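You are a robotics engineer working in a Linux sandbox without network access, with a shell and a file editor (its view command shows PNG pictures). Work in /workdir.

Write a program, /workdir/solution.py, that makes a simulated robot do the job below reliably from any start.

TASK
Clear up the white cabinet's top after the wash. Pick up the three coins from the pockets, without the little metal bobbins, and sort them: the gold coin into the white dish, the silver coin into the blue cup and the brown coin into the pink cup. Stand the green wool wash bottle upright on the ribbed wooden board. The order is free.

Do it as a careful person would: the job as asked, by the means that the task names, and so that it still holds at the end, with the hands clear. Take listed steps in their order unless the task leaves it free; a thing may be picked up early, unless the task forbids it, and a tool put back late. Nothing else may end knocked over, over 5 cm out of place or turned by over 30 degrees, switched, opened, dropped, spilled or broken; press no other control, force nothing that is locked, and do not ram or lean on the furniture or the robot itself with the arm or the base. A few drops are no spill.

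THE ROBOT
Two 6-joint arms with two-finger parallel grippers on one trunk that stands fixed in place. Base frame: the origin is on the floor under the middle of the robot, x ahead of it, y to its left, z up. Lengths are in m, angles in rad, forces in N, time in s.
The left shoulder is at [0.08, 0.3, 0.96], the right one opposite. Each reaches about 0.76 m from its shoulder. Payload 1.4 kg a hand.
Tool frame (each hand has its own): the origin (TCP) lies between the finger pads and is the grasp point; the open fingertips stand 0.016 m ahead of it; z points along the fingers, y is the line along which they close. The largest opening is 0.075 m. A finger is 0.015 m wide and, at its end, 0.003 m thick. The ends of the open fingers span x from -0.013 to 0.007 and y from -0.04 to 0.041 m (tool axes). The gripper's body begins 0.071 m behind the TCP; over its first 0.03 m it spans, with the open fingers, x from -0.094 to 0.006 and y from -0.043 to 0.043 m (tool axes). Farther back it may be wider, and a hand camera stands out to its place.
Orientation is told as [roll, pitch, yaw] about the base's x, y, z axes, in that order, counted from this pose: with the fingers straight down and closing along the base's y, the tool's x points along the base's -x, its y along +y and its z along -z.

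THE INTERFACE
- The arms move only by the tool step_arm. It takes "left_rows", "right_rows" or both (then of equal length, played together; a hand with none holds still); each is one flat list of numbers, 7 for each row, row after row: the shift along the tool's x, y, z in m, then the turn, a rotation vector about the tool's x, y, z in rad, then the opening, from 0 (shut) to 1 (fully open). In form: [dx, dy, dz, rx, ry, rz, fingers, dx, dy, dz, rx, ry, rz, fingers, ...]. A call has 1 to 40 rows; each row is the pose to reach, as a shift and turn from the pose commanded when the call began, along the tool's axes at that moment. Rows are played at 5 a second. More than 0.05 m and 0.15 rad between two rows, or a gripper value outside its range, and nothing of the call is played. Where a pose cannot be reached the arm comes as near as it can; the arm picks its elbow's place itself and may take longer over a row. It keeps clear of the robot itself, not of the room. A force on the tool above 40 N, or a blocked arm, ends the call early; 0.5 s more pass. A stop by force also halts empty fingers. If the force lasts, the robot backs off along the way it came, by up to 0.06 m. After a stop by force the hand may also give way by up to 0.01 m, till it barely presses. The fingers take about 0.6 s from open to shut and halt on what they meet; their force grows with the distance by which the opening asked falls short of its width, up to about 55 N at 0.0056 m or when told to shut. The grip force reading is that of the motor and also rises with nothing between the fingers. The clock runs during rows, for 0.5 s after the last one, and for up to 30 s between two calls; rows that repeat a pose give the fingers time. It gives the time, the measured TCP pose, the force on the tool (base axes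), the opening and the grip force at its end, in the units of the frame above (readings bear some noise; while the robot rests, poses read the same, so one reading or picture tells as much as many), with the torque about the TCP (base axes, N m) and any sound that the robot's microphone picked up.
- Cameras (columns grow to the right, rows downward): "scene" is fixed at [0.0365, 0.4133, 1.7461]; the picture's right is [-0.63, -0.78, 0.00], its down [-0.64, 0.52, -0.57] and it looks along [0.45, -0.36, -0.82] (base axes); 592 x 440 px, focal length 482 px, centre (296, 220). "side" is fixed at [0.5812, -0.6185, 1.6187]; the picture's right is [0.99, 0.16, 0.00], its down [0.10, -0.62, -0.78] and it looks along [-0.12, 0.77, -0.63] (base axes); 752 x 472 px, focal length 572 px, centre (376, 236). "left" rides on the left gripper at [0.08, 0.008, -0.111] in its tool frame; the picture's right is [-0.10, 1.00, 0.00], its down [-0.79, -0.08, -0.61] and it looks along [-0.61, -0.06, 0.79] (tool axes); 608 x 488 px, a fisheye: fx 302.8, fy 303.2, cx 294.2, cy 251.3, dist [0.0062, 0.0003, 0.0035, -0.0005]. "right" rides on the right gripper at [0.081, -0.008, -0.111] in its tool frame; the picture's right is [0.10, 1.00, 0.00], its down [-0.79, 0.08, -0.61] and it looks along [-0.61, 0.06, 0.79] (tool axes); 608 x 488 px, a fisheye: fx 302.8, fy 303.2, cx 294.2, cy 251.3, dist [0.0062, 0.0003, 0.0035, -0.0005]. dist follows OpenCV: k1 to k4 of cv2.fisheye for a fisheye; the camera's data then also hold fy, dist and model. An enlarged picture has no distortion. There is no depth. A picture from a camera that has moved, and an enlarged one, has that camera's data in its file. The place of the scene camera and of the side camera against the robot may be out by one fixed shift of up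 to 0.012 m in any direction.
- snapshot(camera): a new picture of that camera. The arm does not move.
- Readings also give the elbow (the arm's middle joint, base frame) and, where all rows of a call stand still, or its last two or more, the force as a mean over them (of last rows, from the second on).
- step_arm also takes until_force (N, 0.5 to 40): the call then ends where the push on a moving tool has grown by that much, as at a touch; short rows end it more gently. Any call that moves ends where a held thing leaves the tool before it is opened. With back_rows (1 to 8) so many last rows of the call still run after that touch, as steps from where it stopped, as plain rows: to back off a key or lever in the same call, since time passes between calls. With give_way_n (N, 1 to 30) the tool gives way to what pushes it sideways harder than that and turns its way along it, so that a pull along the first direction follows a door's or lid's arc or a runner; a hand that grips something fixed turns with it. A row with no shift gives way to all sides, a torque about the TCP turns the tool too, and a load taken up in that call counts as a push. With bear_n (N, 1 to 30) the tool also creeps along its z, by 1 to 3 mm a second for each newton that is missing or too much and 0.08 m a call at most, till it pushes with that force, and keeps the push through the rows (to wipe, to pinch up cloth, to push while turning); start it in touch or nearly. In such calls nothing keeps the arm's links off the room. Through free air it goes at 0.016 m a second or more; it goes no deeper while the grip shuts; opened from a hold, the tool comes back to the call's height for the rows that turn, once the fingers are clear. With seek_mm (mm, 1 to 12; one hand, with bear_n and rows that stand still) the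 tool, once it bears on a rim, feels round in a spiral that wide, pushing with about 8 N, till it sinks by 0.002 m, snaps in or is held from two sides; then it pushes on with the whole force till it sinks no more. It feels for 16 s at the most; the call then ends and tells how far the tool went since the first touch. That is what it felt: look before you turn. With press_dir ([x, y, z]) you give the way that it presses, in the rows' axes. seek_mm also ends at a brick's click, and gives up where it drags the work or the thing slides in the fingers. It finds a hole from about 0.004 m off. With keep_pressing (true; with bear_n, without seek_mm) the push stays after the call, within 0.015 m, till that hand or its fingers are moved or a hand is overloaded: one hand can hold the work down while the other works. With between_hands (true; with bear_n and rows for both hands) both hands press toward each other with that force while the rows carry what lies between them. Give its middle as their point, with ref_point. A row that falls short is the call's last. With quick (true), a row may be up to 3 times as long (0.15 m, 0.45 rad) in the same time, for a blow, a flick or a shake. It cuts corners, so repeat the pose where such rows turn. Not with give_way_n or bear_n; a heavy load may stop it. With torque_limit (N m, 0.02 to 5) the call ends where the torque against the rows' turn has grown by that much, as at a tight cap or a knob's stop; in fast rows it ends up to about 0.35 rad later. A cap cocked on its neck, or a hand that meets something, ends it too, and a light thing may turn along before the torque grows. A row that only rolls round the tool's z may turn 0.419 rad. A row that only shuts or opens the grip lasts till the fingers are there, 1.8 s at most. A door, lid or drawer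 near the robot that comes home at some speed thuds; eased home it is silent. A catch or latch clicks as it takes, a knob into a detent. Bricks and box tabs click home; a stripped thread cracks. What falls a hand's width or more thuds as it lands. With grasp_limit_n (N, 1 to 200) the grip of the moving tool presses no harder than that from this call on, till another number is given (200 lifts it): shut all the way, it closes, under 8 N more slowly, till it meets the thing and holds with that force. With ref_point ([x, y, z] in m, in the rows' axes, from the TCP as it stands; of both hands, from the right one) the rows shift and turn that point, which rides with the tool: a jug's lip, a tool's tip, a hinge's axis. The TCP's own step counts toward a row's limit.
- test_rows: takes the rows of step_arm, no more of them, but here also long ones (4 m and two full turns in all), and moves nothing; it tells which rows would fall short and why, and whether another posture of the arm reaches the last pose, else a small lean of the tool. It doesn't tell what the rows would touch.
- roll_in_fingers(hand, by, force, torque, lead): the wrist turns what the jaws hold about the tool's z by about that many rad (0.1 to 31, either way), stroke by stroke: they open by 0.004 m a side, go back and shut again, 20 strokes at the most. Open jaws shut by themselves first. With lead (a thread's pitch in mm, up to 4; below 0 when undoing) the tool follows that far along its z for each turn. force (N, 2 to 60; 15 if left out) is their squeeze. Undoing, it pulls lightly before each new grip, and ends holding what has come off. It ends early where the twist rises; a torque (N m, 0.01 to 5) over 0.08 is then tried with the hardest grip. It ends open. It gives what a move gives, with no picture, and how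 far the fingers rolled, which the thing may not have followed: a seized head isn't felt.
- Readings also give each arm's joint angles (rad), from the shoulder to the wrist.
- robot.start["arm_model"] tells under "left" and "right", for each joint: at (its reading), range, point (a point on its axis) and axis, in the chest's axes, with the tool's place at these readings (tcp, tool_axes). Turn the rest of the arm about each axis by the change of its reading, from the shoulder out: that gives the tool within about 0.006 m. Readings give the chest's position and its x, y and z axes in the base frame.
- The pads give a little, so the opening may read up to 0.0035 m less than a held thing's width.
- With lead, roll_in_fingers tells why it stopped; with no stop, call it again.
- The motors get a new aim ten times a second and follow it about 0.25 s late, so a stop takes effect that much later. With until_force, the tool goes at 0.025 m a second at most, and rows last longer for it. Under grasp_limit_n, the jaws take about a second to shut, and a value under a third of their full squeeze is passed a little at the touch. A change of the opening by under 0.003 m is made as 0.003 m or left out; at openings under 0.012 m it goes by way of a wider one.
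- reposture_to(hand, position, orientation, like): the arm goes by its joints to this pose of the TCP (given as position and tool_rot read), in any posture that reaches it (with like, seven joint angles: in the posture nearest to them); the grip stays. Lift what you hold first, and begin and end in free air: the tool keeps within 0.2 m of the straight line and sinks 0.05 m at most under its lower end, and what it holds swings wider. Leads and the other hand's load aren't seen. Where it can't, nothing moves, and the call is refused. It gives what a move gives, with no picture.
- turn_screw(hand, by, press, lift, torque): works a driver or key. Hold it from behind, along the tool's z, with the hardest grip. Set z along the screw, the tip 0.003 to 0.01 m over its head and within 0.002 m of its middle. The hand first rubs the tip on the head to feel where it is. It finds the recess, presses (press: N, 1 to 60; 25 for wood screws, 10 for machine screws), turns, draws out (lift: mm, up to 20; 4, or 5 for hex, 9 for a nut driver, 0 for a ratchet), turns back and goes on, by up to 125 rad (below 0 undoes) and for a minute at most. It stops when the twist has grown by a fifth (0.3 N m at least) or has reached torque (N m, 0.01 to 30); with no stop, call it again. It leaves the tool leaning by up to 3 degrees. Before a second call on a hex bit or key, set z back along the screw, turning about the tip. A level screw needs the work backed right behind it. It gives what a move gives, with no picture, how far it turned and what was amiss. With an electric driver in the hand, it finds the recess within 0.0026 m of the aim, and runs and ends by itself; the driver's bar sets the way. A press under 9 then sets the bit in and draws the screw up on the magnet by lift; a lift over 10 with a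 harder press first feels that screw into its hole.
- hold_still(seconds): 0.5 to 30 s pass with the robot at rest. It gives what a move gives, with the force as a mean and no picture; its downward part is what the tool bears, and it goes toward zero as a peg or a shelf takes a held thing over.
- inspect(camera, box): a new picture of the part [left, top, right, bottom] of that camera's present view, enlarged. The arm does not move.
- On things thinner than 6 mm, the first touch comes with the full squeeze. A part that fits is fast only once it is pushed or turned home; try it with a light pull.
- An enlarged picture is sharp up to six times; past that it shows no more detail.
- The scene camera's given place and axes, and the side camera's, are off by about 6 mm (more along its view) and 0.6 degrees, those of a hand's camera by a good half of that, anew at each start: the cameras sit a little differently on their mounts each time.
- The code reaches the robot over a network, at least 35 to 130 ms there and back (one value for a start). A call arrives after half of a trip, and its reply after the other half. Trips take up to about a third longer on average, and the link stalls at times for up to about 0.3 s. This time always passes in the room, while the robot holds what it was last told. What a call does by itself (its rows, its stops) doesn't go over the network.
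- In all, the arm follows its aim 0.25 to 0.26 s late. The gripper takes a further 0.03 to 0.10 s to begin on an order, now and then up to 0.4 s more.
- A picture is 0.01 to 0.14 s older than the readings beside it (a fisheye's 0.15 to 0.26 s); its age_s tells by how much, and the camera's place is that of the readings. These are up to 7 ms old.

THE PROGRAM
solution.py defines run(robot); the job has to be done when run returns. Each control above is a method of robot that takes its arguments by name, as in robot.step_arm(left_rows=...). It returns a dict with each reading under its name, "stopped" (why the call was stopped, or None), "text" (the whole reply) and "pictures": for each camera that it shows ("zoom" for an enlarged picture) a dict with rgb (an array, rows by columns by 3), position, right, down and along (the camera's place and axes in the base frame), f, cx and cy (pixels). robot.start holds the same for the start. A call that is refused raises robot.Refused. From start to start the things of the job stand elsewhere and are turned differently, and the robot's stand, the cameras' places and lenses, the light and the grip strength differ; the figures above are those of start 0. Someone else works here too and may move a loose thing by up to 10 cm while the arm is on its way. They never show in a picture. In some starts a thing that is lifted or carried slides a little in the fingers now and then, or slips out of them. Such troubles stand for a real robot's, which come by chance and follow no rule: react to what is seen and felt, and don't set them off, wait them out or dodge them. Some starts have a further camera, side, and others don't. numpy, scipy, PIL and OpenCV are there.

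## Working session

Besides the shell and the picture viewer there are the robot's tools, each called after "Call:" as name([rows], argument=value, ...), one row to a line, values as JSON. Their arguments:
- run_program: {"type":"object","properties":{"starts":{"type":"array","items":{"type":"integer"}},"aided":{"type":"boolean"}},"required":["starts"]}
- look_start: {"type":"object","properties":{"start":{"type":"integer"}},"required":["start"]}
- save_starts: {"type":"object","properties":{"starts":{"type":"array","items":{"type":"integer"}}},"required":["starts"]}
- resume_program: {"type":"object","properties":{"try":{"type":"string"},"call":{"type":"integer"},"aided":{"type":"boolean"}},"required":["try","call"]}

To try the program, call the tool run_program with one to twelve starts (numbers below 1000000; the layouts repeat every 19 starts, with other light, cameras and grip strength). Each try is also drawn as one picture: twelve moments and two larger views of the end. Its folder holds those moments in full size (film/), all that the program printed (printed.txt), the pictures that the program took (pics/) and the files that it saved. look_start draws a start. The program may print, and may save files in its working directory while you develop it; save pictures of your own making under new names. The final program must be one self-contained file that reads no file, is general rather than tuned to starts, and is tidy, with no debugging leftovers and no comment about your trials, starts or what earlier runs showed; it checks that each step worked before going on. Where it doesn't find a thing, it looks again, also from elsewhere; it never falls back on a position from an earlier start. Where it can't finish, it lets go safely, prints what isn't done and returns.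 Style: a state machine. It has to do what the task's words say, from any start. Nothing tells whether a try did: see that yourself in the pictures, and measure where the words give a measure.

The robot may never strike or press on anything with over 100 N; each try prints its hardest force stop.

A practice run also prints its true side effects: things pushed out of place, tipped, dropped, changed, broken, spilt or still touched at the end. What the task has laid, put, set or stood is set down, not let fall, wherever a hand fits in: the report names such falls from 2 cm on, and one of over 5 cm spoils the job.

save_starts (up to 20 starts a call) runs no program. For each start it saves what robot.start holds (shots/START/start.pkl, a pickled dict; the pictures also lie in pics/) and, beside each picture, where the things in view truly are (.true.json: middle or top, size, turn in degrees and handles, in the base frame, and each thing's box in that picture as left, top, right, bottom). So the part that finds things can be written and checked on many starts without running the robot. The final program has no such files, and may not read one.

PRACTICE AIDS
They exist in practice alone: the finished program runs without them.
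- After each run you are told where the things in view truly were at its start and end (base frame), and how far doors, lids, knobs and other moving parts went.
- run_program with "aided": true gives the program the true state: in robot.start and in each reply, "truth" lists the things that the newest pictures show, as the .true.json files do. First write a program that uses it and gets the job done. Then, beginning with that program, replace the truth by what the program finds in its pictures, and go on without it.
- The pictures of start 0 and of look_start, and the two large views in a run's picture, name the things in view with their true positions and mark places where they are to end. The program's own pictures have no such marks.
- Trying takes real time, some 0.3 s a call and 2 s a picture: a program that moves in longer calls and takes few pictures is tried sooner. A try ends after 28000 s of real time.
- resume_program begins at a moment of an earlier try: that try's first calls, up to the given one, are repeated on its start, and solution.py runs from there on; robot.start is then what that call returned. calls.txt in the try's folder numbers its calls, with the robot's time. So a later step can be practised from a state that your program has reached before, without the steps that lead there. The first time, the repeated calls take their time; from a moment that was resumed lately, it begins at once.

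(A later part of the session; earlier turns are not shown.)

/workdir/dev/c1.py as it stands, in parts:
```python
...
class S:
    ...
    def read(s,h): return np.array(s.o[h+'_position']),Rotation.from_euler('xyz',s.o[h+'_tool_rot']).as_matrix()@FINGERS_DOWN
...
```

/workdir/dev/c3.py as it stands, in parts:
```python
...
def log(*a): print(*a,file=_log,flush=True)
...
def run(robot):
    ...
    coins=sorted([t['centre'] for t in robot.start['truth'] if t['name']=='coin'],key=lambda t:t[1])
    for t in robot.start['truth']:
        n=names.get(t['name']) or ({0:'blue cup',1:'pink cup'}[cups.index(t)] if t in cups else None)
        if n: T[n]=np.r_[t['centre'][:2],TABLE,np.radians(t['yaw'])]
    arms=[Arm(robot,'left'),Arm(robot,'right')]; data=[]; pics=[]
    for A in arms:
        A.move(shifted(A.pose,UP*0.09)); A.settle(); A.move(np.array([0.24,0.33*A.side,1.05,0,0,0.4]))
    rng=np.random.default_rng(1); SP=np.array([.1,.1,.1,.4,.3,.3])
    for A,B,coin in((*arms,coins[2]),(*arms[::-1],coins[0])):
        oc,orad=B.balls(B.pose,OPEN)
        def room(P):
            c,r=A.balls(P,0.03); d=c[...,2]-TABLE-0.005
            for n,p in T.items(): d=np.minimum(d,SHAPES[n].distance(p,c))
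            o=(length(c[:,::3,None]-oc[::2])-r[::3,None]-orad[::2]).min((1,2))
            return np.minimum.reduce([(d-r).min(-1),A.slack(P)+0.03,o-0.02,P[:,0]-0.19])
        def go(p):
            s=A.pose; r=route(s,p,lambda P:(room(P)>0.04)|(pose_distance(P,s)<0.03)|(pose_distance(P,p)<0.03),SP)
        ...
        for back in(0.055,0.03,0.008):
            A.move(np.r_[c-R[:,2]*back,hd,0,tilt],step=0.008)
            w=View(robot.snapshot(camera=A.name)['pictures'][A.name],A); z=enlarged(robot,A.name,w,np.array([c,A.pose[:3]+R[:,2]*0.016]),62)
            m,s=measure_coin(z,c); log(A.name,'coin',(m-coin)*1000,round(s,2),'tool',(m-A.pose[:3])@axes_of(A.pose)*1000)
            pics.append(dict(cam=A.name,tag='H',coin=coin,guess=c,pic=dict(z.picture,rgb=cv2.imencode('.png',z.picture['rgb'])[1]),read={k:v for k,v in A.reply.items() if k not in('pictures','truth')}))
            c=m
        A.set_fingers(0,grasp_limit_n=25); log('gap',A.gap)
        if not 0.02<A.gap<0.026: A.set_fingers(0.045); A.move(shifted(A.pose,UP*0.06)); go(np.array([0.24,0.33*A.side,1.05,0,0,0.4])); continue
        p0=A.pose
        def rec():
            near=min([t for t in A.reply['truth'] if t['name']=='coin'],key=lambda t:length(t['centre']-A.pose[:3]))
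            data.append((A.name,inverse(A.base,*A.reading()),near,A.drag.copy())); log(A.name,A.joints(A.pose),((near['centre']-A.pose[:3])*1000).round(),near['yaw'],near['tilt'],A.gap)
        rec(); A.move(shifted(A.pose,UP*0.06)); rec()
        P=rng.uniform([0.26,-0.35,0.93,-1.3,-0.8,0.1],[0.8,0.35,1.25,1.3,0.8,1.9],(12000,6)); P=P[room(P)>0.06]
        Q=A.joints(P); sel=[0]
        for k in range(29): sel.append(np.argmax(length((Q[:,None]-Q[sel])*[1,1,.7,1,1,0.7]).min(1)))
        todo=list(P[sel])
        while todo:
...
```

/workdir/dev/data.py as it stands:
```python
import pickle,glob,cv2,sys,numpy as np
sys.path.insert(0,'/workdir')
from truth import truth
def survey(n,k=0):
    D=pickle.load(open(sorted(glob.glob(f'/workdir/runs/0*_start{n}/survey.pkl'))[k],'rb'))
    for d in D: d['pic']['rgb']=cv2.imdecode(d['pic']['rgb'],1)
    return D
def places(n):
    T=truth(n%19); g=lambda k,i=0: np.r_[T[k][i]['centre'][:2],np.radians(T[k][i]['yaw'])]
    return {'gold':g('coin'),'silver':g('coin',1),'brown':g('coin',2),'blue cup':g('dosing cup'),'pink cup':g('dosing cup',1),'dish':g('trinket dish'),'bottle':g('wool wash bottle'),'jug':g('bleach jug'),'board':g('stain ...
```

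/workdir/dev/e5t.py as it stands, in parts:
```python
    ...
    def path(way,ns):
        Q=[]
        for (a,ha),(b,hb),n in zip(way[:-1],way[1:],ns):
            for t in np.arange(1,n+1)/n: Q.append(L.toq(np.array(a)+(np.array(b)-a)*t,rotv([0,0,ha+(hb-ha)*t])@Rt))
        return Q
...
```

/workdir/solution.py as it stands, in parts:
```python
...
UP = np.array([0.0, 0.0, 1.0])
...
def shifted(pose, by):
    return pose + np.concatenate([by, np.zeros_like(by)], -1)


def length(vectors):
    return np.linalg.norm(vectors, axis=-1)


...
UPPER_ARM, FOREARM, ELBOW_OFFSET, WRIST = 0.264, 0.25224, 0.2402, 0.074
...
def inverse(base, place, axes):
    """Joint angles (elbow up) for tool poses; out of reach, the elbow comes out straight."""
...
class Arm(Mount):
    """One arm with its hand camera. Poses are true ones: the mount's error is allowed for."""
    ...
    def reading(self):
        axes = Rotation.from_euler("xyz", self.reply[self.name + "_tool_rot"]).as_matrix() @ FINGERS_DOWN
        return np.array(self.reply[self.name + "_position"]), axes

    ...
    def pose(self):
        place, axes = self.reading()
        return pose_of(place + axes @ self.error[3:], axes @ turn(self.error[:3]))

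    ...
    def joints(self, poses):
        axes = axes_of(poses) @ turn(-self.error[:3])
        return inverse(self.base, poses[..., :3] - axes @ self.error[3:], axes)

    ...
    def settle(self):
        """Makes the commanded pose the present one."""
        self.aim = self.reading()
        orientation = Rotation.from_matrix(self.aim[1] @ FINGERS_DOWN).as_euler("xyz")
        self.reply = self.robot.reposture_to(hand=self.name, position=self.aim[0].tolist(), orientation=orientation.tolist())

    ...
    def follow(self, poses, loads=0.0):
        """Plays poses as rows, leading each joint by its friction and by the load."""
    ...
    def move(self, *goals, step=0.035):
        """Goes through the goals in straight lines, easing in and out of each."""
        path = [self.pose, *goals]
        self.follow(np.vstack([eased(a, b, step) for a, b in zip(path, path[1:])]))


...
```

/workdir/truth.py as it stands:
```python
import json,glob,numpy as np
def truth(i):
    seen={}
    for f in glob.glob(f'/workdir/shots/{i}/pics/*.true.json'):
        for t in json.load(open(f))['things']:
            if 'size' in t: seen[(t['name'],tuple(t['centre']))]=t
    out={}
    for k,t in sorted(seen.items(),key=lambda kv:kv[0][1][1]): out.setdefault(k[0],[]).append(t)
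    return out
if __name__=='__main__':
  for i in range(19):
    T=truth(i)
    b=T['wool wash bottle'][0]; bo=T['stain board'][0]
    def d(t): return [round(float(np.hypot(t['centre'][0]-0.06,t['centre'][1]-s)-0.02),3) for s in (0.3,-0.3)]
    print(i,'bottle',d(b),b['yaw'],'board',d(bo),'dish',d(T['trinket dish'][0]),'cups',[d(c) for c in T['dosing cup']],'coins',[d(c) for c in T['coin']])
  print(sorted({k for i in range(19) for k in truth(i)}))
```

View /workdir/start0/pics/000_scene.png

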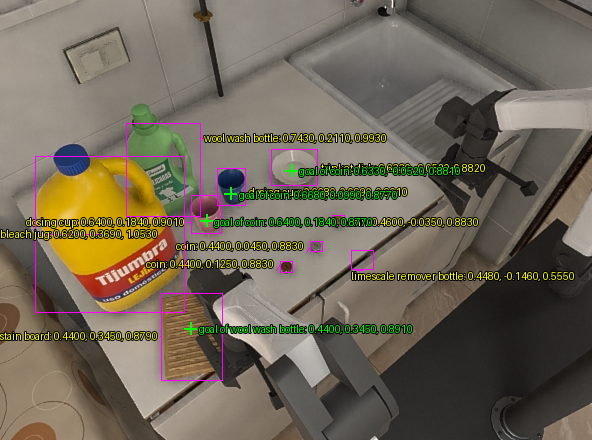

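View /workdir/start0/pics/000_side.png

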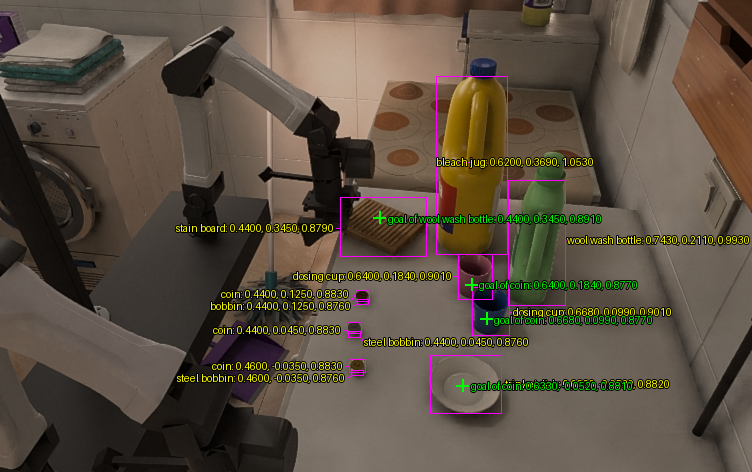

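```bash
cd /workdir && cat runs/018_start69/log.txt | cut -c1-170; ls runs/018_start69; head -30 runs/018_start69/calls.txt | cut -c1-250
```

```text
left coin [ 0.965  9.245 -5.292] 0.37 tool [ 4.643  8.974 55.08 ]
left coin [ 3.781 10.26  -5.242] 0.38 tool [-1.038  2.614 30.578]
left coin [ 5.781  9.486 -4.965] 0.36 tool [0.333 1.118 9.077]
gap 0.023
left [-0.55   0.907  0.897  0.929 -0.009  0.017] [-4. -8. -3.] -90.0 0 0.023
left [-0.55   1.027  0.458  1.274 -0.01   0.016] [  6. -15.  17.] -90.0 3 0.023
left [-0.496  0.964  0.449  1.302 -0.666 -0.166] [ -7. -15.  11.] -91.0 37 0.023
left [-1.151  0.054  2.295 -0.584  1.318 -0.979] [-7.  1. 12.] -23.0 71 0.023
left [-1.205  0.167  1.812  0.67   1.476 -1.828] [  2. -19.  11.] -16.0 70 0.023
left [-1.091  0.86   0.68   1.421  1.276 -1.167] [-6. -7.  1.] -47.0 47 0.023
left [-0.985  0.635  0.987  0.483  1.349  0.057] [-8. -1.  6.] -53.0 61 0.023
left [-0.827  1.106  0.784 -0.463  0.799  0.818] [-12.   2.  12.] -75.0 76 0.023
left [-0.528  0.68   1.089 -0.416 -0.801  0.393] [-18. -11.  17.] -152.0 78 0.023
left [-0.843  0.442  0.897  0.347  0.161 -0.059] [-8. -7. 16.] -110.0 60 0.023
left [-1.225  0.194  1.908 -0.716  0.748  0.466] [-9.  2. 15.] -103.0 74 0.023
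left [-1.417 -0.35   2.75  -1.287  1.356  1.017] [-7.  5. -5.] -77.0 71 0.023
left [-1.305 -0.843  2.822 -0.439  1.181  0.594] [-7.  5. 25.] -82.0 69 0.023
left [ 0.605 -1.147  2.614 -0.197 -0.852  0.378] [ -5. -16.  24.] -91.0 84 0.023
left [ 0.563 -0.253  2.479 -1.2   -1.234 -0.626] [-12.  -8.   9.] -122.0 74 0.023
left [ 0.379 -0.285  2.057  0.985 -1.46   1.58 ] [23.  7. 13.] -139.0 61 0.023
left [ 0.273  0.022  2.235 -0.405 -1.215  0.562] [-5. -5.  8.] -128.0 60 0.023
left [-0.209 -0.218  2.572 -0.78   0.049  0.745] [-6.  3. 18.] -83.0 73 0.023
left [-0.521  0.464  1.879 -1.438  1.245  1.4  ] [-17.  14.   6.] -27.0 80 0.023
left [-0.391 -0.011  1.87   0.084  0.602 -0.82 ] [-3. -1. 12.] -25.0 55 0.023
left [-0.025 -0.115  2.034  0.333 -0.456 -0.392] [-0. -5.  5.] -58.0 40 0.023
left [-0.26  -0.344  2.725 -1.038  1.075 -0.581] [-12.  11.  13.] -7.0 80 0.023
left [-0.518 -0.676  2.552  0.915  1.259 -1.917] [1. 4. 4.] 28.0 57 0.023
left [ 0.107 -0.792  2.013  1.075  0.119 -1.114] [-0.  3.  7.] 14.0 44 0.023
left [-0.319 -0.419  1.297  1.429  0.868 -0.511] [-3.  7.  4.] -25.0 39 0.023
left [-0.837 -0.398  1.761  0.408  1.088  0.467] [-8.  6.  7.] -60.0 64 0.023
left [ 0.097 -0.121  1.281  1.31  -1.024 -0.01 ] [-7. -6. -1.] -86.0 49 0.023
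left [-0.791 -0.931  2.782 -0.444  0.377 -0.658] [-10.   1.  21.] -104.0 83 0.023
left [-0.584  0.496  1.967 -1.113  0.016 -0.793] [-14.  -7.  21.] -129.0 87 0.023
left [-0.901  0.108  1.485  0.839  0.274 -1.735] [ -5. -14.   7.] -2.0 50 0.023
left [-0.129 -0.127  1.353  1.484  0.025  0.82 ] [ 1.  4. -3.] -104.0 23 0.023
left [-0.169 -1.123  2.62   0.627  0.277  0.506] [-0.  5.  7.] -71.0 44 0.023
right coin [ -8.751 -10.286   2.344] 0.48 tool [12.644 -9.    53.791]
right coin [-7.356 -9.85   0.532] 0.52 tool [-3.012  0.01  26.986]
right coin [-5.982 -8.796  0.855] 0.49 tool [-3.287  1.463  4.955]
gap 0.023
right [ 0.29   0.84   1.     1.065  0.003 -0.014] [11.  9. -3.] -89.0 0 0.023
right [ 0.289  0.892  0.66   1.346 -0.001 -0.016] [ 9.  9. -4.] -89.0 0 0.023
right [ 0.17   0.777  0.825  1.427  0.181 -0.964] [ 1. 15. -4.] -41.0 4 0.023
right [-0.336  0.561  0.971  1.386  1.223 -0.683] [ 2.  3. 14.] -51.0 57 0.023
right [-0.354  0.316  1.552  0.236  1.037  0.131] [-2. -0. 23.] -67.0 62 0.023
right [ 0.17  -0.002  2.193 -0.929 -0.461  0.285] [-21.  -8.  36.] -97.0 94 0.023
right [ 0.527  1.185  0.621 -1.263 -1.221 -0.637] [-27. -16.  35.] -129.0 94 0.023
right [ 0.122  1.022  0.727 -0.334 -0.691  0.342] [-19. -10.  33.] -118.0 85 0.023
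right [-0.014  1.221  0.452 -0.448  0.671  0.032] [-43.   7.  89.] -52.0 96 0.023
right [-0.094  0.717  1.46  -0.991  0.994  1.028] [-18.   1.  20.] -23.0 90 0.023
right [ 0.48   0.573  1.118  0.071  0.133 -0.674] [-11.  13.  24.] -55.0 68 0.023
right [ 0.09  -0.496  2.569 -0.713  0.987 -0.429] [-28.  12.  24.] -34.0 84 0.023
right [ 1.224 -0.428  2.792 -1.162 -1.341 -0.606] [-9.  3.  2.] -101.0 77 0.023
right [ 1.163 -0.625  2.767 -0.508 -1.123  0.728] [-9. -4. 32.] -92.0 80 0.023
right [ 1.252 -0.463  2.373  0.812 -1.105  1.812] [-4.  2. 13.] -133.0 56 0.023
right [ 1.269  0.136  1.168  1.382 -1.291  1.755] [-9.  6. 11.] -125.0 64 0.023
right [ 1.201  0.498  1.145  0.206 -1.409  0.542] [-12.  -1.  12.] -107.0 71 0.023
right [ 1.365  0.445  1.502 -1.376 -1.235 -0.808] [-15.   3.  14.] -87.0 90 0.023
right [ 0.976 -0.055  1.553  0.451 -0.033  0.801] [-6. 15. 20.] -69.0 61 0.023
right [0.553 0.611 0.783 1.017 0.528 0.522] [ 4. 15.  9.] -82.0 46 0.023
right [ 0.583  0.687  0.498  1.479 -0.548  1.284] [6. 0. 8.] -148.0 31 0.023
right [-0.119 -0.291  1.595  1.255  0.228  0.9  ] [  9. -10.   9.] -158.0 38 0.023
right [ 0.252 -0.03   1.846  0.729 -1.111  1.173] [ -2. -11.  18.] -166.0 53 0.023
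right [-0.152 -0.586  2.426  0.06   0.288  0.423] [-1. -4. 28.] -98.0 62 0.023
right [-0.942 -0.628  2.47   0.736  1.149 -0.207] [  4. -12.  20.] -99.0 61 0.023
right [ 0.513 -0.821  2.571  0.501 -0.515 -0.346] [ 5. 13. 16.] -87.0 47 0.023
right [-0.312 -0.381  1.807  1.277  0.458 -1.564] [-0.  9.  8.] -36.0 30 0.023
right [ 0.543  0.074  1.262  1.247 -0.622 -0.543] [ 4. 16.  1.] -70.0 44 0.023
right [-0.974 -0.783  2.706 -1.414  1.271  1.428] [  4. -31.  -6.] -65.0 86 0.023
right [ 0.272  0.292  1.639 -0.428 -1.203 -0.81 ] [-4. -3. 21.] -149.0 79 0.023
right [ 1.287  0.072  1.805 -0.427 -0.416 -0.758] [-23.  14.  20.] -48.0 85 0.023
right [ 0.956  0.608  1.257 -0.575 -0.088  0.561] [-17.  -0.  26.] -23.0 95 0.023
calls.txt
film
film.png
log.txt
pics
printed.txt
solution.py
survey.pkl
tour.pkl
1 2.0 s step_arm
2 2.8 s reposture_to
3 5.0 s step_arm
4 6.9 s step_arm
5 7.7 s reposture_to
6 9.9 s step_arm
7 14.8 s step_arm
8 16.6 s step_arm
9 16.6 s snapshot
10 16.7 s inspect
11 20.6 s step_arm
12 20.6 s snapshot
13 20.7 s inspect
14 24.4 s step_arm
15 24.4 s snapshot
16 24.5 s inspect
17 28.4 s step_arm
18 30.0 s step_arm
19 34.7 s step_arm
20 40.0 s step_arm
21 41.7 s step_arm
22 45.4 s step_arm
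23 47.7 s step_arm
24 50.6 s step_arm
25 55.1 s step_arm
26 58.4 s step_arm
27 60.9 s step_arm
28 64.4 s step_arm
29 66.1 s step_arm
30 69.0 s step_arm
```

```bash
cd /workdir && cat > /tmp/l.py <<'E'
import sys; sys.path.insert(0,'dev')
from data import *
np.set_printoptions(suppress=True,precision=2,linewidth=250)
for n in range(19):
    T=places(n); print(n,' '.join('%s(%.2f,%.2f%s)'%(k[:3],p[0],p[1],',%d'%np.degrees(p[2]) if k in('bottle','jug','board') else '') for k,p in T.items()))
E
python /tmp/l.py
```

```text
0 gol(0.46,-0.04) sil(0.44,0.04) bro(0.44,0.12) blu(0.67,0.10) pin(0.64,0.18) dis(0.63,-0.05) bot(0.74,0.21,85) jug(0.62,0.37,-90) boa(0.44,0.34,-117)
1 gol(0.46,-0.12) sil(0.44,-0.04) bro(0.44,0.04) blu(0.51,0.02) pin(0.45,0.10) dis(0.50,-0.23) bot(0.81,0.11,-175) jug(0.62,0.37,-90) boa(0.46,0.30,-173)
2 gol(0.52,-0.10) sil(0.50,-0.02) bro(0.50,0.06) blu(0.70,-0.00) pin(0.60,0.11) dis(0.63,-0.12) bot(0.76,0.24,140) jug(0.72,0.47,-90) boa(0.59,0.24,-103)
3 gol(0.46,0.02) sil(0.44,0.10) bro(0.44,0.18) blu(0.54,0.15) pin(0.59,0.27) dis(0.57,-0.12) bot(0.77,0.16,-111) jug(0.62,0.47,-90) boa(0.44,0.47,-35)
4 gol(0.58,-0.15) sil(0.56,-0.07) bro(0.56,0.01) blu(0.73,-0.04) pin(0.70,0.06) dis(0.75,-0.18) bot(0.80,0.20,167) jug(0.62,0.42,-90) boa(0.58,0.20,-118)
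5 gol(0.51,-0.05) sil(0.49,0.03) bro(0.49,0.11) blu(0.72,0.05) pin(0.58,0.08) dis(0.64,-0.12) bot(0.74,0.18,116) jug(0.67,0.42,-90) boa(0.53,0.40,-179)
6 gol(0.54,-0.25) sil(0.52,-0.17) bro(0.52,-0.09) blu(0.59,-0.05) pin(0.48,0.00) dis(0.64,-0.30) bot(0.82,-0.16,43) jug(0.57,0.32,-90) boa(0.66,0.09,100)
7 gol(0.46,-0.17) sil(0.44,-0.09) bro(0.44,-0.01) blu(0.59,-0.10) pin(0.51,0.03) dis(0.62,-0.25) bot(0.77,0.00,-72) jug(0.62,0.37,-90) boa(0.44,0.18,112)
8 gol(0.46,-0.08) sil(0.44,0.00) bro(0.44,0.08) blu(0.60,-0.04) pin(0.60,0.21) dis(0.65,-0.22) bot(0.72,0.11,-115) jug(0.62,0.37,-90) boa(0.44,0.29,-5)
9 gol(0.52,-0.15) sil(0.49,-0.07) bro(0.49,0.01) blu(0.58,-0.04) pin(0.65,0.15) dis(0.68,-0.18) bot(0.80,0.17,122) jug(0.57,0.42,-90) boa(0.41,0.17,32)
10 gol(0.56,-0.15) sil(0.54,-0.07) bro(0.54,0.01) blu(0.62,-0.04) pin(0.64,0.06) dis(0.78,-0.09) bot(0.76,0.18,6) jug(0.57,0.42,-90) boa(0.48,0.15,35)
11 gol(0.41,-0.17) sil(0.39,-0.09) bro(0.39,-0.01) blu(0.52,-0.05) pin(0.53,0.08) dis(0.51,-0.22) bot(0.71,-0.04,16) jug(0.57,0.32,-90) boa(0.39,0.23,-71)
12 gol(0.53,-0.15) sil(0.51,-0.07) bro(0.51,0.01) blu(0.59,-0.14) pin(0.58,0.05) dis(0.76,-0.17) bot(0.72,0.15,-19) jug(0.62,0.42,-90) boa(0.48,0.20,-93)
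13 gol(0.55,-0.10) sil(0.53,-0.02) bro(0.53,0.06) blu(0.65,-0.12) pin(0.61,0.11) dis(0.76,-0.08) bot(0.80,0.06,-171) jug(0.67,0.47,-90) boa(0.62,0.25,161)
14 gol(0.41,-0.13) sil(0.39,-0.05) bro(0.39,0.03) blu(0.48,-0.06) pin(0.47,0.03) dis(0.68,-0.07) bot(0.64,0.11,-36) jug(0.57,0.32,-90) boa(0.42,0.25,7)
15 gol(0.46,0.05) sil(0.44,0.13) bro(0.44,0.21) blu(0.66,0.19) pin(0.54,0.26) dis(0.65,-0.01) bot(0.79,0.20,-57) jug(0.62,0.47,-90) boa(0.47,0.44,-10)
16 gol(0.41,-0.08) sil(0.39,-0.00) bro(0.39,0.08) blu(0.46,0.02) pin(0.49,0.13) dis(0.62,-0.13) bot(0.74,0.17,-179) jug(0.57,0.32,-90) boa(0.43,0.27,-4)
17 gol(0.42,-0.20) sil(0.40,-0.12) bro(0.40,-0.04) blu(0.63,0.01) pin(0.49,0.06) dis(0.67,-0.22) bot(0.65,0.10,3) jug(0.62,0.37,-90) boa(0.46,0.27,164)
18 gol(0.46,-0.09) sil(0.44,-0.01) bro(0.44,0.07) blu(0.64,0.04) pin(0.54,0.12) dis(0.56,-0.15) bot(0.74,0.25,95) jug(0.62,0.37,-90) boa(0.45,0.29,-26)
```

```bash
cd /workdir && cat > dev/h1.py <<'E'

np.set_printoptions(suppress=True,precision=4,linewidth=200)
def run(robot):
    r=robot.start
    for k in range(5):
        p=np.array(r['left_position']); near=min([t for t in r['truth'] if t['name']=='coin'],key=lambda t:length(t['centre']-p))
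        print(r['t'],p,np.array(r['left_tool_rot']),np.array(r['left_joint angles']),np.array(near['centre']),(near['centre']-p)*1000)
        r=robot.hold_still(seconds=0.5)
E
cat src/[a-d]_*.py dev/h1.py > solution.py
```

```text
(no output)
```

Call:
resume_program(try="018_start69", call=19, aided=true)

```text
start 69: the program ran to its end; ended at 40 s after 5 calls; force stops 0; side effects: key dish coin3 is still touched; picture: runs/019_start69/film.png
truly, at the start (base frame, m): coin middle [0.532, -0.15, 0.883], turned -90.0 degrees; trinket dish middle [0.761, -0.171, 0.882], turned -135.0 degrees; coin middle [0.512, -0.07, 0.883], turned -90.0 degrees; dosing cup middle [0.592, -0.142, 0.901], turned -85.0 degrees; coin middle [0.512, 0.01, 0.883], turned -90.0 degrees; dosing cup middle [0.576, 0.048, 0.901], turned 81.0 degrees; wool wash bottle middle [0.718, 0.151, 0.993], turned -19.0 degrees; stain board middle [0.476, 0.204, 0.879], turned -93.0 degrees; steel bobbin middle [0.532, -0.15, 0.876], turned -90.0 degrees; steel bobbin middle [0.512, -0.07, 0.876], turned -90.0 degrees; bobbin middle [0.512, 0.01, 0.876], turned -90.0 degrees; bleach jug middle [0.62, 0.419, 1.053], turned -90.0 degrees; washer cancel button middle [0.33, 0.664, 0.75], slid to -0.0 (shut 0.0, open 0.004); butane regulator middle [0.587, 0.345, 0.609], turned to 0.0 degrees (shut 90.0, open 0.0); washer start button middle [0.33, 0.712, 0.75], slid to -0.0 (shut 0.0, open 0.004)
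truly, at the end (base frame, m): coin middle [0.532, -0.15, 0.883], turned -90.0 degrees; trinket dish middle [0.761, -0.171, 0.882], turned -135.0 degrees; coin middle [0.512, -0.07, 0.883], turned -90.0 degrees; dosing cup middle [0.592, -0.142, 0.901], turned -85.0 degrees; coin middle [0.448, -0.05, 1.003], turned -90.0 degrees; dosing cup middle [0.576, 0.048, 0.901], turned 81.0 degrees; wool wash bottle middle [0.718, 0.151, 0.993], turned -19.0 degrees; stain board middle [0.476, 0.204, 0.879], turned -93.0 degrees; steel bobbin middle [0.512, -0.07, 0.876], turned -90.0 degrees; bobbin middle [0.512, 0.01, 0.876], turned -90.0 degrees; steel bobbin middle [0.532, -0.15, 0.876], turned -90.0 degrees; wool wash bottle cap middle [0.723, 0.15, 1.128], turned -19.0 degrees
truly, parts that move: washer cancel button slides from 0 (shut) to 4 (open) mm: -0 at the start, -0 to -0 on the way, -0 at the end; butane regulator turns from 90 (shut) to 0 (open) degrees: 0 at the start, 0 to 0 on the way, 0 at the end; washer start button slides from 0 (shut) to 4 (open) mm: -0 at the start, -0 to -0 on the way, -0 at the end
34.7 [ 0.4593 -0.0393  1.0081] [-0.716 -0.321 -0.358] [0.496 0.963 0.    0.449 1.302 0.908 0.168] [ 0.453 -0.054  1.019] [ -6.3 -14.7  10.9]
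35.7 [ 0.4611 -0.0405  1.0097] [-0.716 -0.332 -0.357] [0.496 0.965 0.    0.44  1.297 0.908 0.168] [ 0.448 -0.05   1.003] [-13.1  -9.5  -6.7]
36.8 [ 0.4611 -0.0405  1.0097] [-0.716 -0.332 -0.357] [0.496 0.965 0.    0.44  1.297 0.908 0.168] [ 0.448 -0.05   1.003] [-13.1  -9.5  -6.7]
37.9 [ 0.4611 -0.0404  1.0096] [-0.716 -0.332 -0.357] [0.496 0.965 0.    0.44  1.297 0.908 0.168] [ 0.448 -0.05   1.003] [-13.1  -9.6  -6.6]
38.9 [ 0.4611 -0.0404  1.0096] [-0.716 -0.332 -0.357] [0.496 0.965 0.    0.442 1.297 0.908 0.168] [ 0.448 -0.05   1.003] [-13.1  -9.6  -6.6]
```

```bash
cd /workdir && cat > dev/h1.py <<'E'

np.set_printoptions(suppress=True,precision=4,linewidth=200)
def run(robot):
    def show(tag,r):
        p=np.array(r['left_position']); near=min([t for t in r['truth'] if t['name']=='coin'],key=lambda t:length(t['centre']-p))
        print(tag,r['t'],p,np.array(r['left_joint angles']),np.array(near['centre']),((near['centre']-p)*1000).round())
    show('start',robot.start)
    for k in range(3): show('still',robot.step_arm(left_rows=[0]*7))
    A=Arm(robot,'left'); A.reply=robot.hold_still(seconds=0.5); A.opening=0; A.settle(); p=A.pose
    for d in([0,0.03,-0.01],[0,0,0],[0,0.03,-0.01],[0,0,0]):
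        A.move(shifted(p,np.array(d))); show('move',A.reply)
        show(' pic',dict(A.reply,truth=robot.snapshot(camera='scene')['truth']))
        show(' still',robot.step_arm(left_rows=[0]*7))
E
cat src/[a-d]_*.py dev/h1.py > solution.py
```

```text
(no output)
```

Call:
resume_program(try="018_start69", call=19, aided=true)

```text
start 69: the program ran to its end; ended at 48 s after 17 calls; force stops 0; side effects: key dish coin3 is still touched; picture: runs/020_start69/film.png
truly, at the start (base frame, m): coin middle [0.532, -0.15, 0.883], turned -90.0 degrees; trinket dish middle [0.761, -0.171, 0.882], turned -135.0 degrees; coin middle [0.512, -0.07, 0.883], turned -90.0 degrees; dosing cup middle [0.592, -0.142, 0.901], turned -85.0 degrees; coin middle [0.512, 0.01, 0.883], turned -90.0 degrees; dosing cup middle [0.576, 0.048, 0.901], turned 81.0 degrees; wool wash bottle middle [0.718, 0.151, 0.993], turned -19.0 degrees; stain board middle [0.476, 0.204, 0.879], turned -93.0 degrees; steel bobbin middle [0.532, -0.15, 0.876], turned -90.0 degrees; steel bobbin middle [0.512, -0.07, 0.876], turned -90.0 degrees; bobbin middle [0.512, 0.01, 0.876], turned -90.0 degrees; bleach jug middle [0.62, 0.419, 1.053], turned -90.0 degrees; washer cancel button middle [0.33, 0.664, 0.75], slid to -0.0 (shut 0.0, open 0.004); butane regulator middle [0.587, 0.345, 0.609], turned to 0.0 degrees (shut 90.0, open 0.0); washer start button middle [0.33, 0.712, 0.75], slid to -0.0 (shut 0.0, open 0.004)
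truly, at the end (base frame, m): coin middle [0.532, -0.15, 0.883], turned -90.0 degrees; trinket dish middle [0.761, -0.171, 0.882], turned -135.0 degrees; coin middle [0.512, -0.07, 0.883], turned -90.0 degrees; dosing cup middle [0.592, -0.142, 0.901], turned -85.0 degrees; coin middle [0.453, -0.051, 0.999], turned -89.0 degrees; dosing cup middle [0.576, 0.048, 0.901], turned 81.0 degrees; wool wash bottle middle [0.718, 0.151, 0.993], turned -19.0 degrees; stain board middle [0.476, 0.204, 0.879], turned -93.0 degrees; steel bobbin middle [0.512, -0.07, 0.876], turned -90.0 degrees; bobbin middle [0.512, 0.01, 0.876], turned -90.0 degrees; steel bobbin middle [0.532, -0.15, 0.876], turned -90.0 degrees; wool wash bottle cap middle [0.723, 0.15, 1.128], turned -19.0 degrees
truly, parts that move: washer cancel button slides from 0 (shut) to 4 (open) mm: -0 at the start, -0 to -0 on the way, -0 at the end; butane regulator turns from 90 (shut) to 0 (open) degrees: 0 at the start, 0 to 0 on the way, 0 at the end; washer start button slides from 0 (shut) to 4 (open) mm: -0 at the start, -0 to -0 on the way, -0 at the end
start 34.7 [ 0.4593 -0.0393  1.0081] [0.496 0.963 0.    0.449 1.302 0.908 0.168] [ 0.453 -0.054  1.019] [ -6. -15.  11.]
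still 35.4 [ 0.4614 -0.0407  1.0105] [0.496 0.967 0.    0.436 1.297 0.908 0.168] [ 0.448 -0.051  1.004] [-13. -10.  -6.]
still 36.3 [ 0.4611 -0.0404  1.0097] [0.496 0.965 0.    0.44  1.297 0.908 0.168] [ 0.448 -0.05   1.003] [-13. -10.  -7.]
still 37.0 [ 0.4611 -0.0404  1.0096] [0.496 0.965 0.    0.44  1.297 0.908 0.168] [ 0.448 -0.05   1.003] [-13. -10.  -7.]
move 40.2 [ 0.4601 -0.0099  1.0043] [0.443 0.787 0.    0.789 1.145 0.89  0.108] [ 0.435 -0.013  0.97 ] [-25.  -3. -34.]
 pic 40.2 [ 0.4601 -0.0099  1.0043] [0.443 0.787 0.    0.789 1.145 0.89  0.108] [ 0.435 -0.014  0.972] [-25.  -4. -32.]
 still 41.1 [ 0.4584 -0.0093  1.004 ] [0.443 0.789 0.    0.787 1.154 0.89  0.108] [ 0.447 -0.02   0.995] [-11. -11.  -9.]
move 42.6 [ 0.4567 -0.0391  0.9879] [0.497 1.023 0.    0.41  1.344 0.906 0.168] [ 0.458 -0.054  1.015] [  1. -15.  27.]
 pic 42.6 [ 0.4567 -0.0391  0.9879] [0.497 1.023 0.    0.41  1.344 0.906 0.168] [ 0.458 -0.054  1.015] [  1. -15.  27.]
 still 43.5 [ 0.4601 -0.041   0.9917] [0.497 1.021 0.    0.401 1.328 0.906 0.168] [ 0.453 -0.052  0.996] [ -7. -11.   4.]
move 44.8 [ 0.4622 -0.0101  1.0077] [0.442 0.787 0.    0.778 1.141 0.888 0.101] [ 0.436 -0.013  0.97 ] [-26.  -3. -38.]
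 pic 44.8 [ 0.4622 -0.0101  1.0077] [0.442 0.787 0.    0.778 1.141 0.888 0.101] [ 0.436 -0.013  0.969] [-26.  -3. -39.]
 still 45.6 [ 0.4576 -0.008   0.9972] [0.442 0.798 0.    0.794 1.159 0.888 0.101] [ 0.442 -0.016  0.981] [-16.  -8. -16.]
move 47.0 [ 0.4581 -0.0399  0.9901] [0.497 1.023 0.    0.405 1.339 0.904 0.168] [ 0.459 -0.054  1.011] [  1. -14.  21.]
 pic 47.0 [ 0.4581 -0.0399  0.9901] [0.497 1.023 0.    0.405 1.339 0.904 0.168] [ 0.458 -0.054  1.009] [ -0. -14.  19.]
 still 47.9 [ 0.4598 -0.0409  0.9952] [0.497 1.012 0.    0.407 1.328 0.904 0.168] [ 0.453 -0.052  1.   ] [ -7. -11.   5.]
```

```bash
cd /workdir && cat > dev/h1.py <<'E'

import time
np.set_printoptions(suppress=True,precision=3,linewidth=200)
def run(robot):
    base=np.array([0.06,0.3,0.96])
    def coin(r,p): return np.array(min([t for t in r['truth'] if t['name']=='coin'],key=lambda t:length(t['centre']-p))['centre'])
    def show(tag,r):
        p=np.array(r['left_position']); c=coin(r,p); d=lambda p:np.hypot(np.hypot(*(p-base)[:2])-0.02,p[2]-0.96)
        print(tag,r['t'],p,np.array(r['left_joint angles'])[[0,1,3,4,5,6]],((c-p)*1000).round(),'read r %.3f true r %.3f'%(d(p),d(c)),r['text'].split('\n')[0][:60] if 'reach' in r['text'] else '')
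    A=Arm(robot,'left'); A.reply=robot.hold_still(seconds=0.5); A.opening=0; A.settle(); p=A.pose
    h=-0.62; out=np.array([np.cos(h),np.sin(h),0]); P=lambda r:np.r_[base+out*(r+0.02)+UP*0.152,h,0,1.59]
    A.move(shifted(p,np.array([-0.02,0.02,0])),np.r_[P(0.6)[:5],1.0],P(0.66)); show('there',A.reply)
    for r in(0.70,0.72,0.73,0.735,0.74,0.743,0.746):
        try: A.move(P(r),step=0.008)
        except Trouble as e: print(e)
        show('move %.3f'%r,A.reply)
        A.reply=robot.hold_still(seconds=2); show('   still',A.reply)
    for k in range(3):
        r=robot.step_arm(left_rows=[0,0,0.01,0,0,0,0]); show('push',r); show('   still',robot.hold_still(seconds=2))
E
cat src/[a-d]_*.py dev/h1.py > solution.py; python dev/p2.py; python truth.py | cut -c1-60
```

```text
57  | Al [ 0.3 -3.1  3. ] [0 1 1] | Bl [ 1.7 -2.8  1.9] [-1  1  4] | Ar [-0.3 -0.9 -3.1] [ 1 -1 -1] | Br [-0.5 -0.5 -3.3] [ 0 -1 -1]
58  | Al [-1.6  6.1  3. ] [1 3 2] | Bl [-3.   4.7  5.3] [ 2 11  8] | Ar [ 1.7 -1.   0.7] [-5  2  1] | Br [ 1.3 -1.2  0.9] [-6  4  0]
59  | Al [ 0.1  5.7 -2.3] [1 1 3] | Bl [-2.2  4.8 -0.6] [0 3 7] | Ar [0.5 3.  0.7] [-1  0  2] | Br [1.5 3.1 0.4] [-2  1  4]
60  | Al [ 0.  3. -0.] [-1  1  9] | Bl [-1.   3.1  1.2] [-2  5 10] | Ar [1.4 2.8 1.4] [ 0 -1  0] | Br [2.7 2.5 0.4] [-1  0  0]
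61  | Al [ 0.2 -1.8 -0.6] [-2  0  0] | Bl [ 0.9 -1.7 -0.6] [0 1 3] | Ar [ 0.3 -4.4 -0.8] [ 1 -2 -4] | Br [-2.1 -3.9  0.9] [ 1 -1 -5]
62  | Al [-1.4  3.1  1.8] [ 0  1 11] | Bl [-2.4  2.1  3.1] [ 1  4 16] | Ar [ 1.6 -2.3 -1.4] [-1  0  0] | Br [ 0.7 -2.4 -1.1] [-1  2 -2]
63  | Al [-0.3  3.7 -1.4] [0 0 1] | Bl [-1.4  2.9  0. ] [2 2 5] | Ar [0.5 2.7 0.1] [ 3  0 -2] | Br [ 1.7  2.8 -0.8] [2 1 0]
64  | Al [-0.2  5.   0.8] [3 2 1] | Bl [-1.7  5.   1.8] [2 6 7] | Ar [ 1.9  1.5 -1.8] [-1 -2 -1] | Br [ 2.1  0.9 -2.4] [ 0 -2 -1]
65  | Al [-1.2 -3.3 -1.1] [ 0  1 -3] | Bl [ 1.2 -3.4 -2.2] [-1  3 -5] | Ar [-0.4  6.4 -1.1] [3 1 2] | Br [ 2.8  6.7 -3.2] [2 2 3]
66  | Al [ 0.8 -3.6  0.9] [0 0 2] | Bl [ 2.4 -2.6  0.2] [-1  1 -3] | Ar [ 1.   2.3 -1.2] [ 2 -3  0] | Br [ 2.   2.  -1.9] [ 2 -2 -1]
67  | Al [-1.5  1.4  3. ] [2 1 1] | Bl [-1.6  0.7  3.3] [1 4 2] | Ar [ 0.2 -1.5 -0.7] [-2  3  1] | Br [-0.7 -1.  -0.5] [-1  2  0]
68  | Al [0.4 1.1 0.6] [ 0 -2  1] | Bl [0.4 2.1 0.8] [0 1 3] | Ar [2.4 0.6 1.8] [-3  2  2] | Br [ 2.5 -0.1  1.4] [-4  2  3]
69  | Al [ 0.6 -4.3 -0.6] [-2  4  0] | Bl [ 2.6 -4.3 -1.5] [0 1 0] | Ar [-1.  -6.5  3.9] [-3  2  3] | Br [-3.1 -5.3  6.3] [-3  7 -1]
70  | Al [-0.1  3.7  0.4] [ 1 11 -1] | Bl [-1.9  3.1  1.2] [0 7 2] | Ar [ 0.1  4.9 -0.9] [-1  1  2] | Br [ 2.   4.9 -2.2] [0 1 6]
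71  | Al [0.8 1.4 1. ] [0 1 0] | Bl [0.7 1.6 1.6] [0 1 3] | Ar [ 0.2 -0.6 -6.6] [ 0 -2 -1] | Br [ 0.3  0.5 -6.2] [-2  1 -1]
72  | Al [-0.1 -0.2 -0.6] [ 3  3 -1] | Bl [ 0.3  0.3 -0.1] [3 5 0] | Ar [-0.9  0.8  5.1] [-1  2  0] | Br [-0.7  1.8  4.7] [-2  2  1]
73  | Al [-2.8  5.1  0.8] [-1  3 -1] | Bl [-4.   4.3  2.4] [-2  3  5] | Ar [-0.6  2.5 -4. ] [0 0 0] | Br [ 0.4  3.4 -4.2] [ 0 -1 -1]
74  | Al [-3.3  4.2  3.4] [5 3 2] | Bl [-4.5  2.4  4.9] [ 3  5 12] | Ar [1.  0.3 1.5] [ 0  2 -5] | Br [1.3 0.  0.9] [-1  4 -2]
75  | Al [ 0.9 -1.1 -2.4] [-1 -1  1] | Bl [ 1.7 -0.6 -2.7] [0 1 3] | Ar [ 2.1  3.4 -2.7] [ 0 -2  0] | Br [ 3.1  3.1 -3.6] [-1  0  3]
0 bottle [0.669, 0.833] 85.0 board [0.363, 0.729] dish [0.65
1 bottle [0.748, 0.831] -175.0 board [0.375, 0.698] dish [0.
2 bottle [0.683, 0.863] 140.0 board [0.511, 0.737] dish [0.6
3 bottle [0.704, 0.827] -111.0 board [0.391, 0.834] dish [0.
4 bottle [0.723, 0.868] 167.0 board [0.513, 0.706] dish [0.8
5 bottle [0.671, 0.816] 116.0 board [0.461, 0.825] dish [0.6
6 bottle [0.865, 0.751] 43.0 board [0.617, 0.698] dish [0.81
7 bottle [0.749, 0.752] -72.0 board [0.379, 0.595] dish [0.7
8 bottle [0.664, 0.751] -115.0 board [0.357, 0.679] dish [0.
9 bottle [0.729, 0.853] 122.0 board [0.355, 0.566] dish [0.7
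10 bottle [0.693, 0.829] 6.0 board [0.426, 0.599] dish [0.79
11 bottle [0.713, 0.683] 16.0 board [0.318, 0.607] dish [0.6
12 bottle [0.655, 0.778] -19.0 board [0.407, 0.634] dish [0.
13 bottle [0.755, 0.8] -171.0 board [0.538, 0.762] dish [0.7
14 bottle [0.588, 0.685] -36.0 board [0.347, 0.636] dish [0.
15 bottle [0.713, 0.863] -57.0 board [0.417, 0.827] dish [0.
16 bottle [0.677, 0.811] -179.0 board [0.348, 0.66] dish [0.
17 bottle [0.599, 0.693] 3.0 board [0.383, 0.677] dish [0.78
18 bottle [0.658, 0.853] 95.0 board [0.366, 0.687] dish [0.6
['bleach jug', 'bobbin', 'coin', 'dosing cup', 'floor cleane
```

Call:
resume_program(try="018_start69", call=19, aided=true)

```text
start 69: the program ran to its end; ended at 91 s after 23 calls; force stops 0; side effects: key dish coin3 is still touched; key dish coin3 does not stay where it was left; picture: runs/021_start69/film.png
truly, at the start (base frame, m): coin middle [0.532, -0.15, 0.883], turned -90.0 degrees; trinket dish middle [0.761, -0.171, 0.882], turned -135.0 degrees; coin middle [0.512, -0.07, 0.883], turned -90.0 degrees; dosing cup middle [0.592, -0.142, 0.901], turned -85.0 degrees; coin middle [0.512, 0.01, 0.883], turned -90.0 degrees; dosing cup middle [0.576, 0.048, 0.901], turned 81.0 degrees; wool wash bottle middle [0.718, 0.151, 0.993], turned -19.0 degrees; stain board middle [0.476, 0.204, 0.879], turned -93.0 degrees; steel bobbin middle [0.532, -0.15, 0.876], turned -90.0 degrees; steel bobbin middle [0.512, -0.07, 0.876], turned -90.0 degrees; bobbin middle [0.512, 0.01, 0.876], turned -90.0 degrees; bleach jug middle [0.62, 0.419, 1.053], turned -90.0 degrees; washer cancel button middle [0.33, 0.664, 0.75], slid to -0.0 (shut 0.0, open 0.004); butane regulator middle [0.587, 0.345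, 0.609], turned to 0.0 degrees (shut 90.0, open 0.0); washer start button middle [0.33, 0.712, 0.75], slid to -0.0 (shut 0.0, open 0.004)
truly, at the end (base frame, m): coin middle [0.532, -0.15, 0.883], turned -90.0 degrees; trinket dish middle [0.761, -0.171, 0.882], turned -135.0 degrees; coin middle [0.512, -0.07, 0.883], turned -90.0 degrees; dosing cup middle [0.592, -0.142, 0.901], turned -85.0 degrees; coin middle [0.654, -0.137, 1.085], turned -109.0 degrees; dosing cup middle [0.576, 0.048, 0.901], turned 81.0 degrees; wool wash bottle middle [0.718, 0.151, 0.993], turned -19.0 degrees; stain board middle [0.476, 0.204, 0.879], turned -93.0 degrees; steel bobbin middle [0.532, -0.15, 0.876], turned -90.0 degrees; steel bobbin middle [0.512, -0.07, 0.876], turned -90.0 degrees; bobbin middle [0.512, 0.01, 0.876], turned -90.0 degrees; wool wash bottle cap middle [0.723, 0.15, 1.128], turned -19.0 degrees; hot tap middle [0.909, -0.445, 1.02], turned to 0.0 degrees (shut 0.0, open 120.0)
truly, parts that move: washer cancel button slides from 0 (shut) to 4 (open) mm: -0 at the start, -0 to -0 on the way, -0 at the end; butane regulator turns from 90 (shut) to 0 (open) degrees: 0 at the start, 0 to 0 on the way, 0 at the end; washer start button slides from 0 (shut) to 4 (open) mm: -0 at the start, -0 to -0 on the way, -0 at the end; hot tap turns from 0 (shut) to 120 (open) degrees: 0 at the start, 0 to 0 on the way, 0 at the end
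2  1.58  -0.002] [-16.   2. -40.] read r 0.671 true r 0.651 
move 0.700 45.5 [ 0.646 -0.117  1.117] [ 0.62   0.904  0.778 -0.136  1.573 -0.003] [-11.  -8.  17.] read r 0.717 true r 0.716 
   still 48.0 [ 0.646 -0.117  1.117] [ 0.62   0.904  0.778 -0.136  1.573 -0.003] [-11.  -7.  17.] read r 0.717 true r 0.716 
move 0.720 50.1 [ 0.666 -0.132  1.067] [0.618 1.192 0.339 0.112 1.571 0.   ] [-14.  -4.  80.] read r 0.732 true r 0.739 
   still 52.7 [ 0.667 -0.132  1.065] [0.618 1.197 0.337 0.103 1.571 0.   ] [-16.  -4.  12.] read r 0.733 true r 0.724 
move 0.730 55.6 [ 0.667 -0.132  1.062] [0.618 1.194 0.351 0.101 1.569 0.005] [-16.  -3.  11.] read r 0.732 true r 0.723 
   still 58.2 [ 0.667 -0.132  1.062] [0.618 1.194 0.351 0.101 1.569 0.005] [-16.  -3.  11.] read r 0.732 true r 0.723 
move 0.735 61.3 [ 0.666 -0.133  1.061] [ 0.62   1.196  0.347  0.105  1.569 -0.003] [-15.  -1.  11.] read r 0.732 true r 0.722 
   still 63.9 [ 0.666 -0.134  1.061] [ 0.621  1.196  0.347  0.105  1.569 -0.003] [-15.  -1.  12.] read r 0.732 true r 0.722 
move 0.740 67.0 [ 0.666 -0.134  1.06 ] [0.62  1.187 0.365 0.096 1.569 0.002] [-16.  -1.  12.] read r 0.732 true r 0.721 
   still 69.6 [ 0.666 -0.134  1.061] [0.62  1.187 0.365 0.096 1.569 0.002] [-16.  -1.  11.] read r 0.732 true r 0.721 
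move 0.743 72.8 [ 0.667 -0.134  1.055] [ 0.621  1.183  0.394  0.073  1.569 -0.003] [-16.   0.  11.] read r 0.732 true r 0.721 
   still 75.3 [ 0.667 -0.134  1.055] [ 0.621  1.183  0.393  0.073  1.569 -0.003] [-16.   0.  12.] read r 0.732 true r 0.721 
move 0.746 78.9 [ 0.666 -0.134  1.049] [0.621 1.204 0.358 0.112 1.569 0.003] [-15.  -1.  11.] read r 0.731 true r 0.721 
   still 81.4 [ 0.666 -0.134  1.049] [0.621 1.204 0.358 0.112 1.569 0.003] [-15.  -1.  11.] read r 0.731 true r 0.721 
push 82.2 [ 0.666 -0.134  1.052] [0.621 1.21  0.337 0.12  1.569 0.003] [-15.  -1.  11.] read r 0.731 true r 0.721 t: 82.2
   still 84.7 [ 0.665 -0.133  1.071] [0.621 1.197 0.319 0.115 1.569 0.003] [-11.  -4.  14.] read r 0.733 true r 0.728 
push 85.5 [ 0.665 -0.133  1.071] [0.621 1.197 0.318 0.117 1.569 0.003] [-11.  -4.  14.] read r 0.733 true r 0.728 t: 85.5
   still 88.0 [ 0.665 -0.133  1.071] [0.621 1.199 0.318 0.117 1.569 0.003] [-11.  -4.  14.] read r 0.733 true r 0.728 
push 88.8 [ 0.665 -0.133  1.071] [0.621 1.199 0.318 0.117 1.569 0.003] [-11.  -4.  14.] read r 0.733 true r 0.728 t: 88.8
   still 91.3 [ 0.665 -0.133  1.071] [0.621 1.199 0.316 0.117 1.569 0.003] [-11.  -4.  14.] read r 0.733 true r 0.728
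```

```bash
cd /workdir && python - <<'E'
s=open('dev/c3.py').read()
head=s[:s.index("        p0=A.pose\n")].replace("for A,B,coin in((*arms,coins[2]),(*arms[::-1],coins[0])):","for A,B,coin in((*arms,coins[2]),):")
open('dev/h2.py','w').write(head+'''        import time
        p0=A.pose; base=A.base; h=-0.62; out=np.array([np.cos(h),np.sin(h),0]); rec=[]
        def coin(r,p): return np.array(min([t for t in r['truth'] if t['name']=='coin'],key=lambda t:length(t['centre']-p))['centre'])
        def show(tag,r):
            p=A.pose[:3]; c=coin(r,p); q=inverse(A.base,*A.reading()); rec.append((tag,r.get('t'),q,c))
            log(tag,r.get('t'),q,'radial %.0f up %.0f'%((c-p)@out*1000,(c-p)[2]*1000))
        R=np.arange(0.55,0.76,0.0001); PP=np.array([np.r_[base+out*(r+0.02)+UP*0.152,h,0,1.85] for r in R]); B=A.joints(PP)[:,2]-ELBOW_OFFSET
        P=lambda b:PP[np.argmin(abs(B-b))]
        A.move(shifted(p0,UP*0.06),step=0.01); A.move(np.r_[P(1.4)[:5],1.0],P(1.4)); A.reply=robot.hold_still(seconds=2); show('there',A.reply)
        def sweep(a,b,n):
            A.bias[:]=0; A.follow(np.array([P(x) for x in np.linspace(a,b,n+1)[1:]]))
        last=1.4
        for b in(1.2,1.0,0.9,0.8,0.7,0.6,0.5,0.4,0.3,0.2,0.1):
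            try: sweep(last,b,5)
            except Trouble as e: log(e)
            show('move %.2f'%b,A.reply); last=b
            A.reply=robot.hold_still(seconds=1.5); show('    still',A.reply)
        for b,n in((1.0,6),(0.5,3),(1.4,6),(0.7,4),(1.4,16),(0.4,20),(1.4,20)):
            try: sweep(last,b,n)
            except Trouble as e: log(e)
            show('jump %.2f in %d'%(b,n),A.reply); last=b
            for k in range(8):
                time.sleep(0.15); show('      ',robot.test_rows(left_rows=[0]*7))
            A.reply=robot.hold_still(seconds=1.5); show('    still',A.reply)
        pickle.dump(rec,open('sweep.pkl','wb'))
''')
E
cat src/[a-d]_*.py dev/h2.py > solution.py
```

```text
(no output)
```

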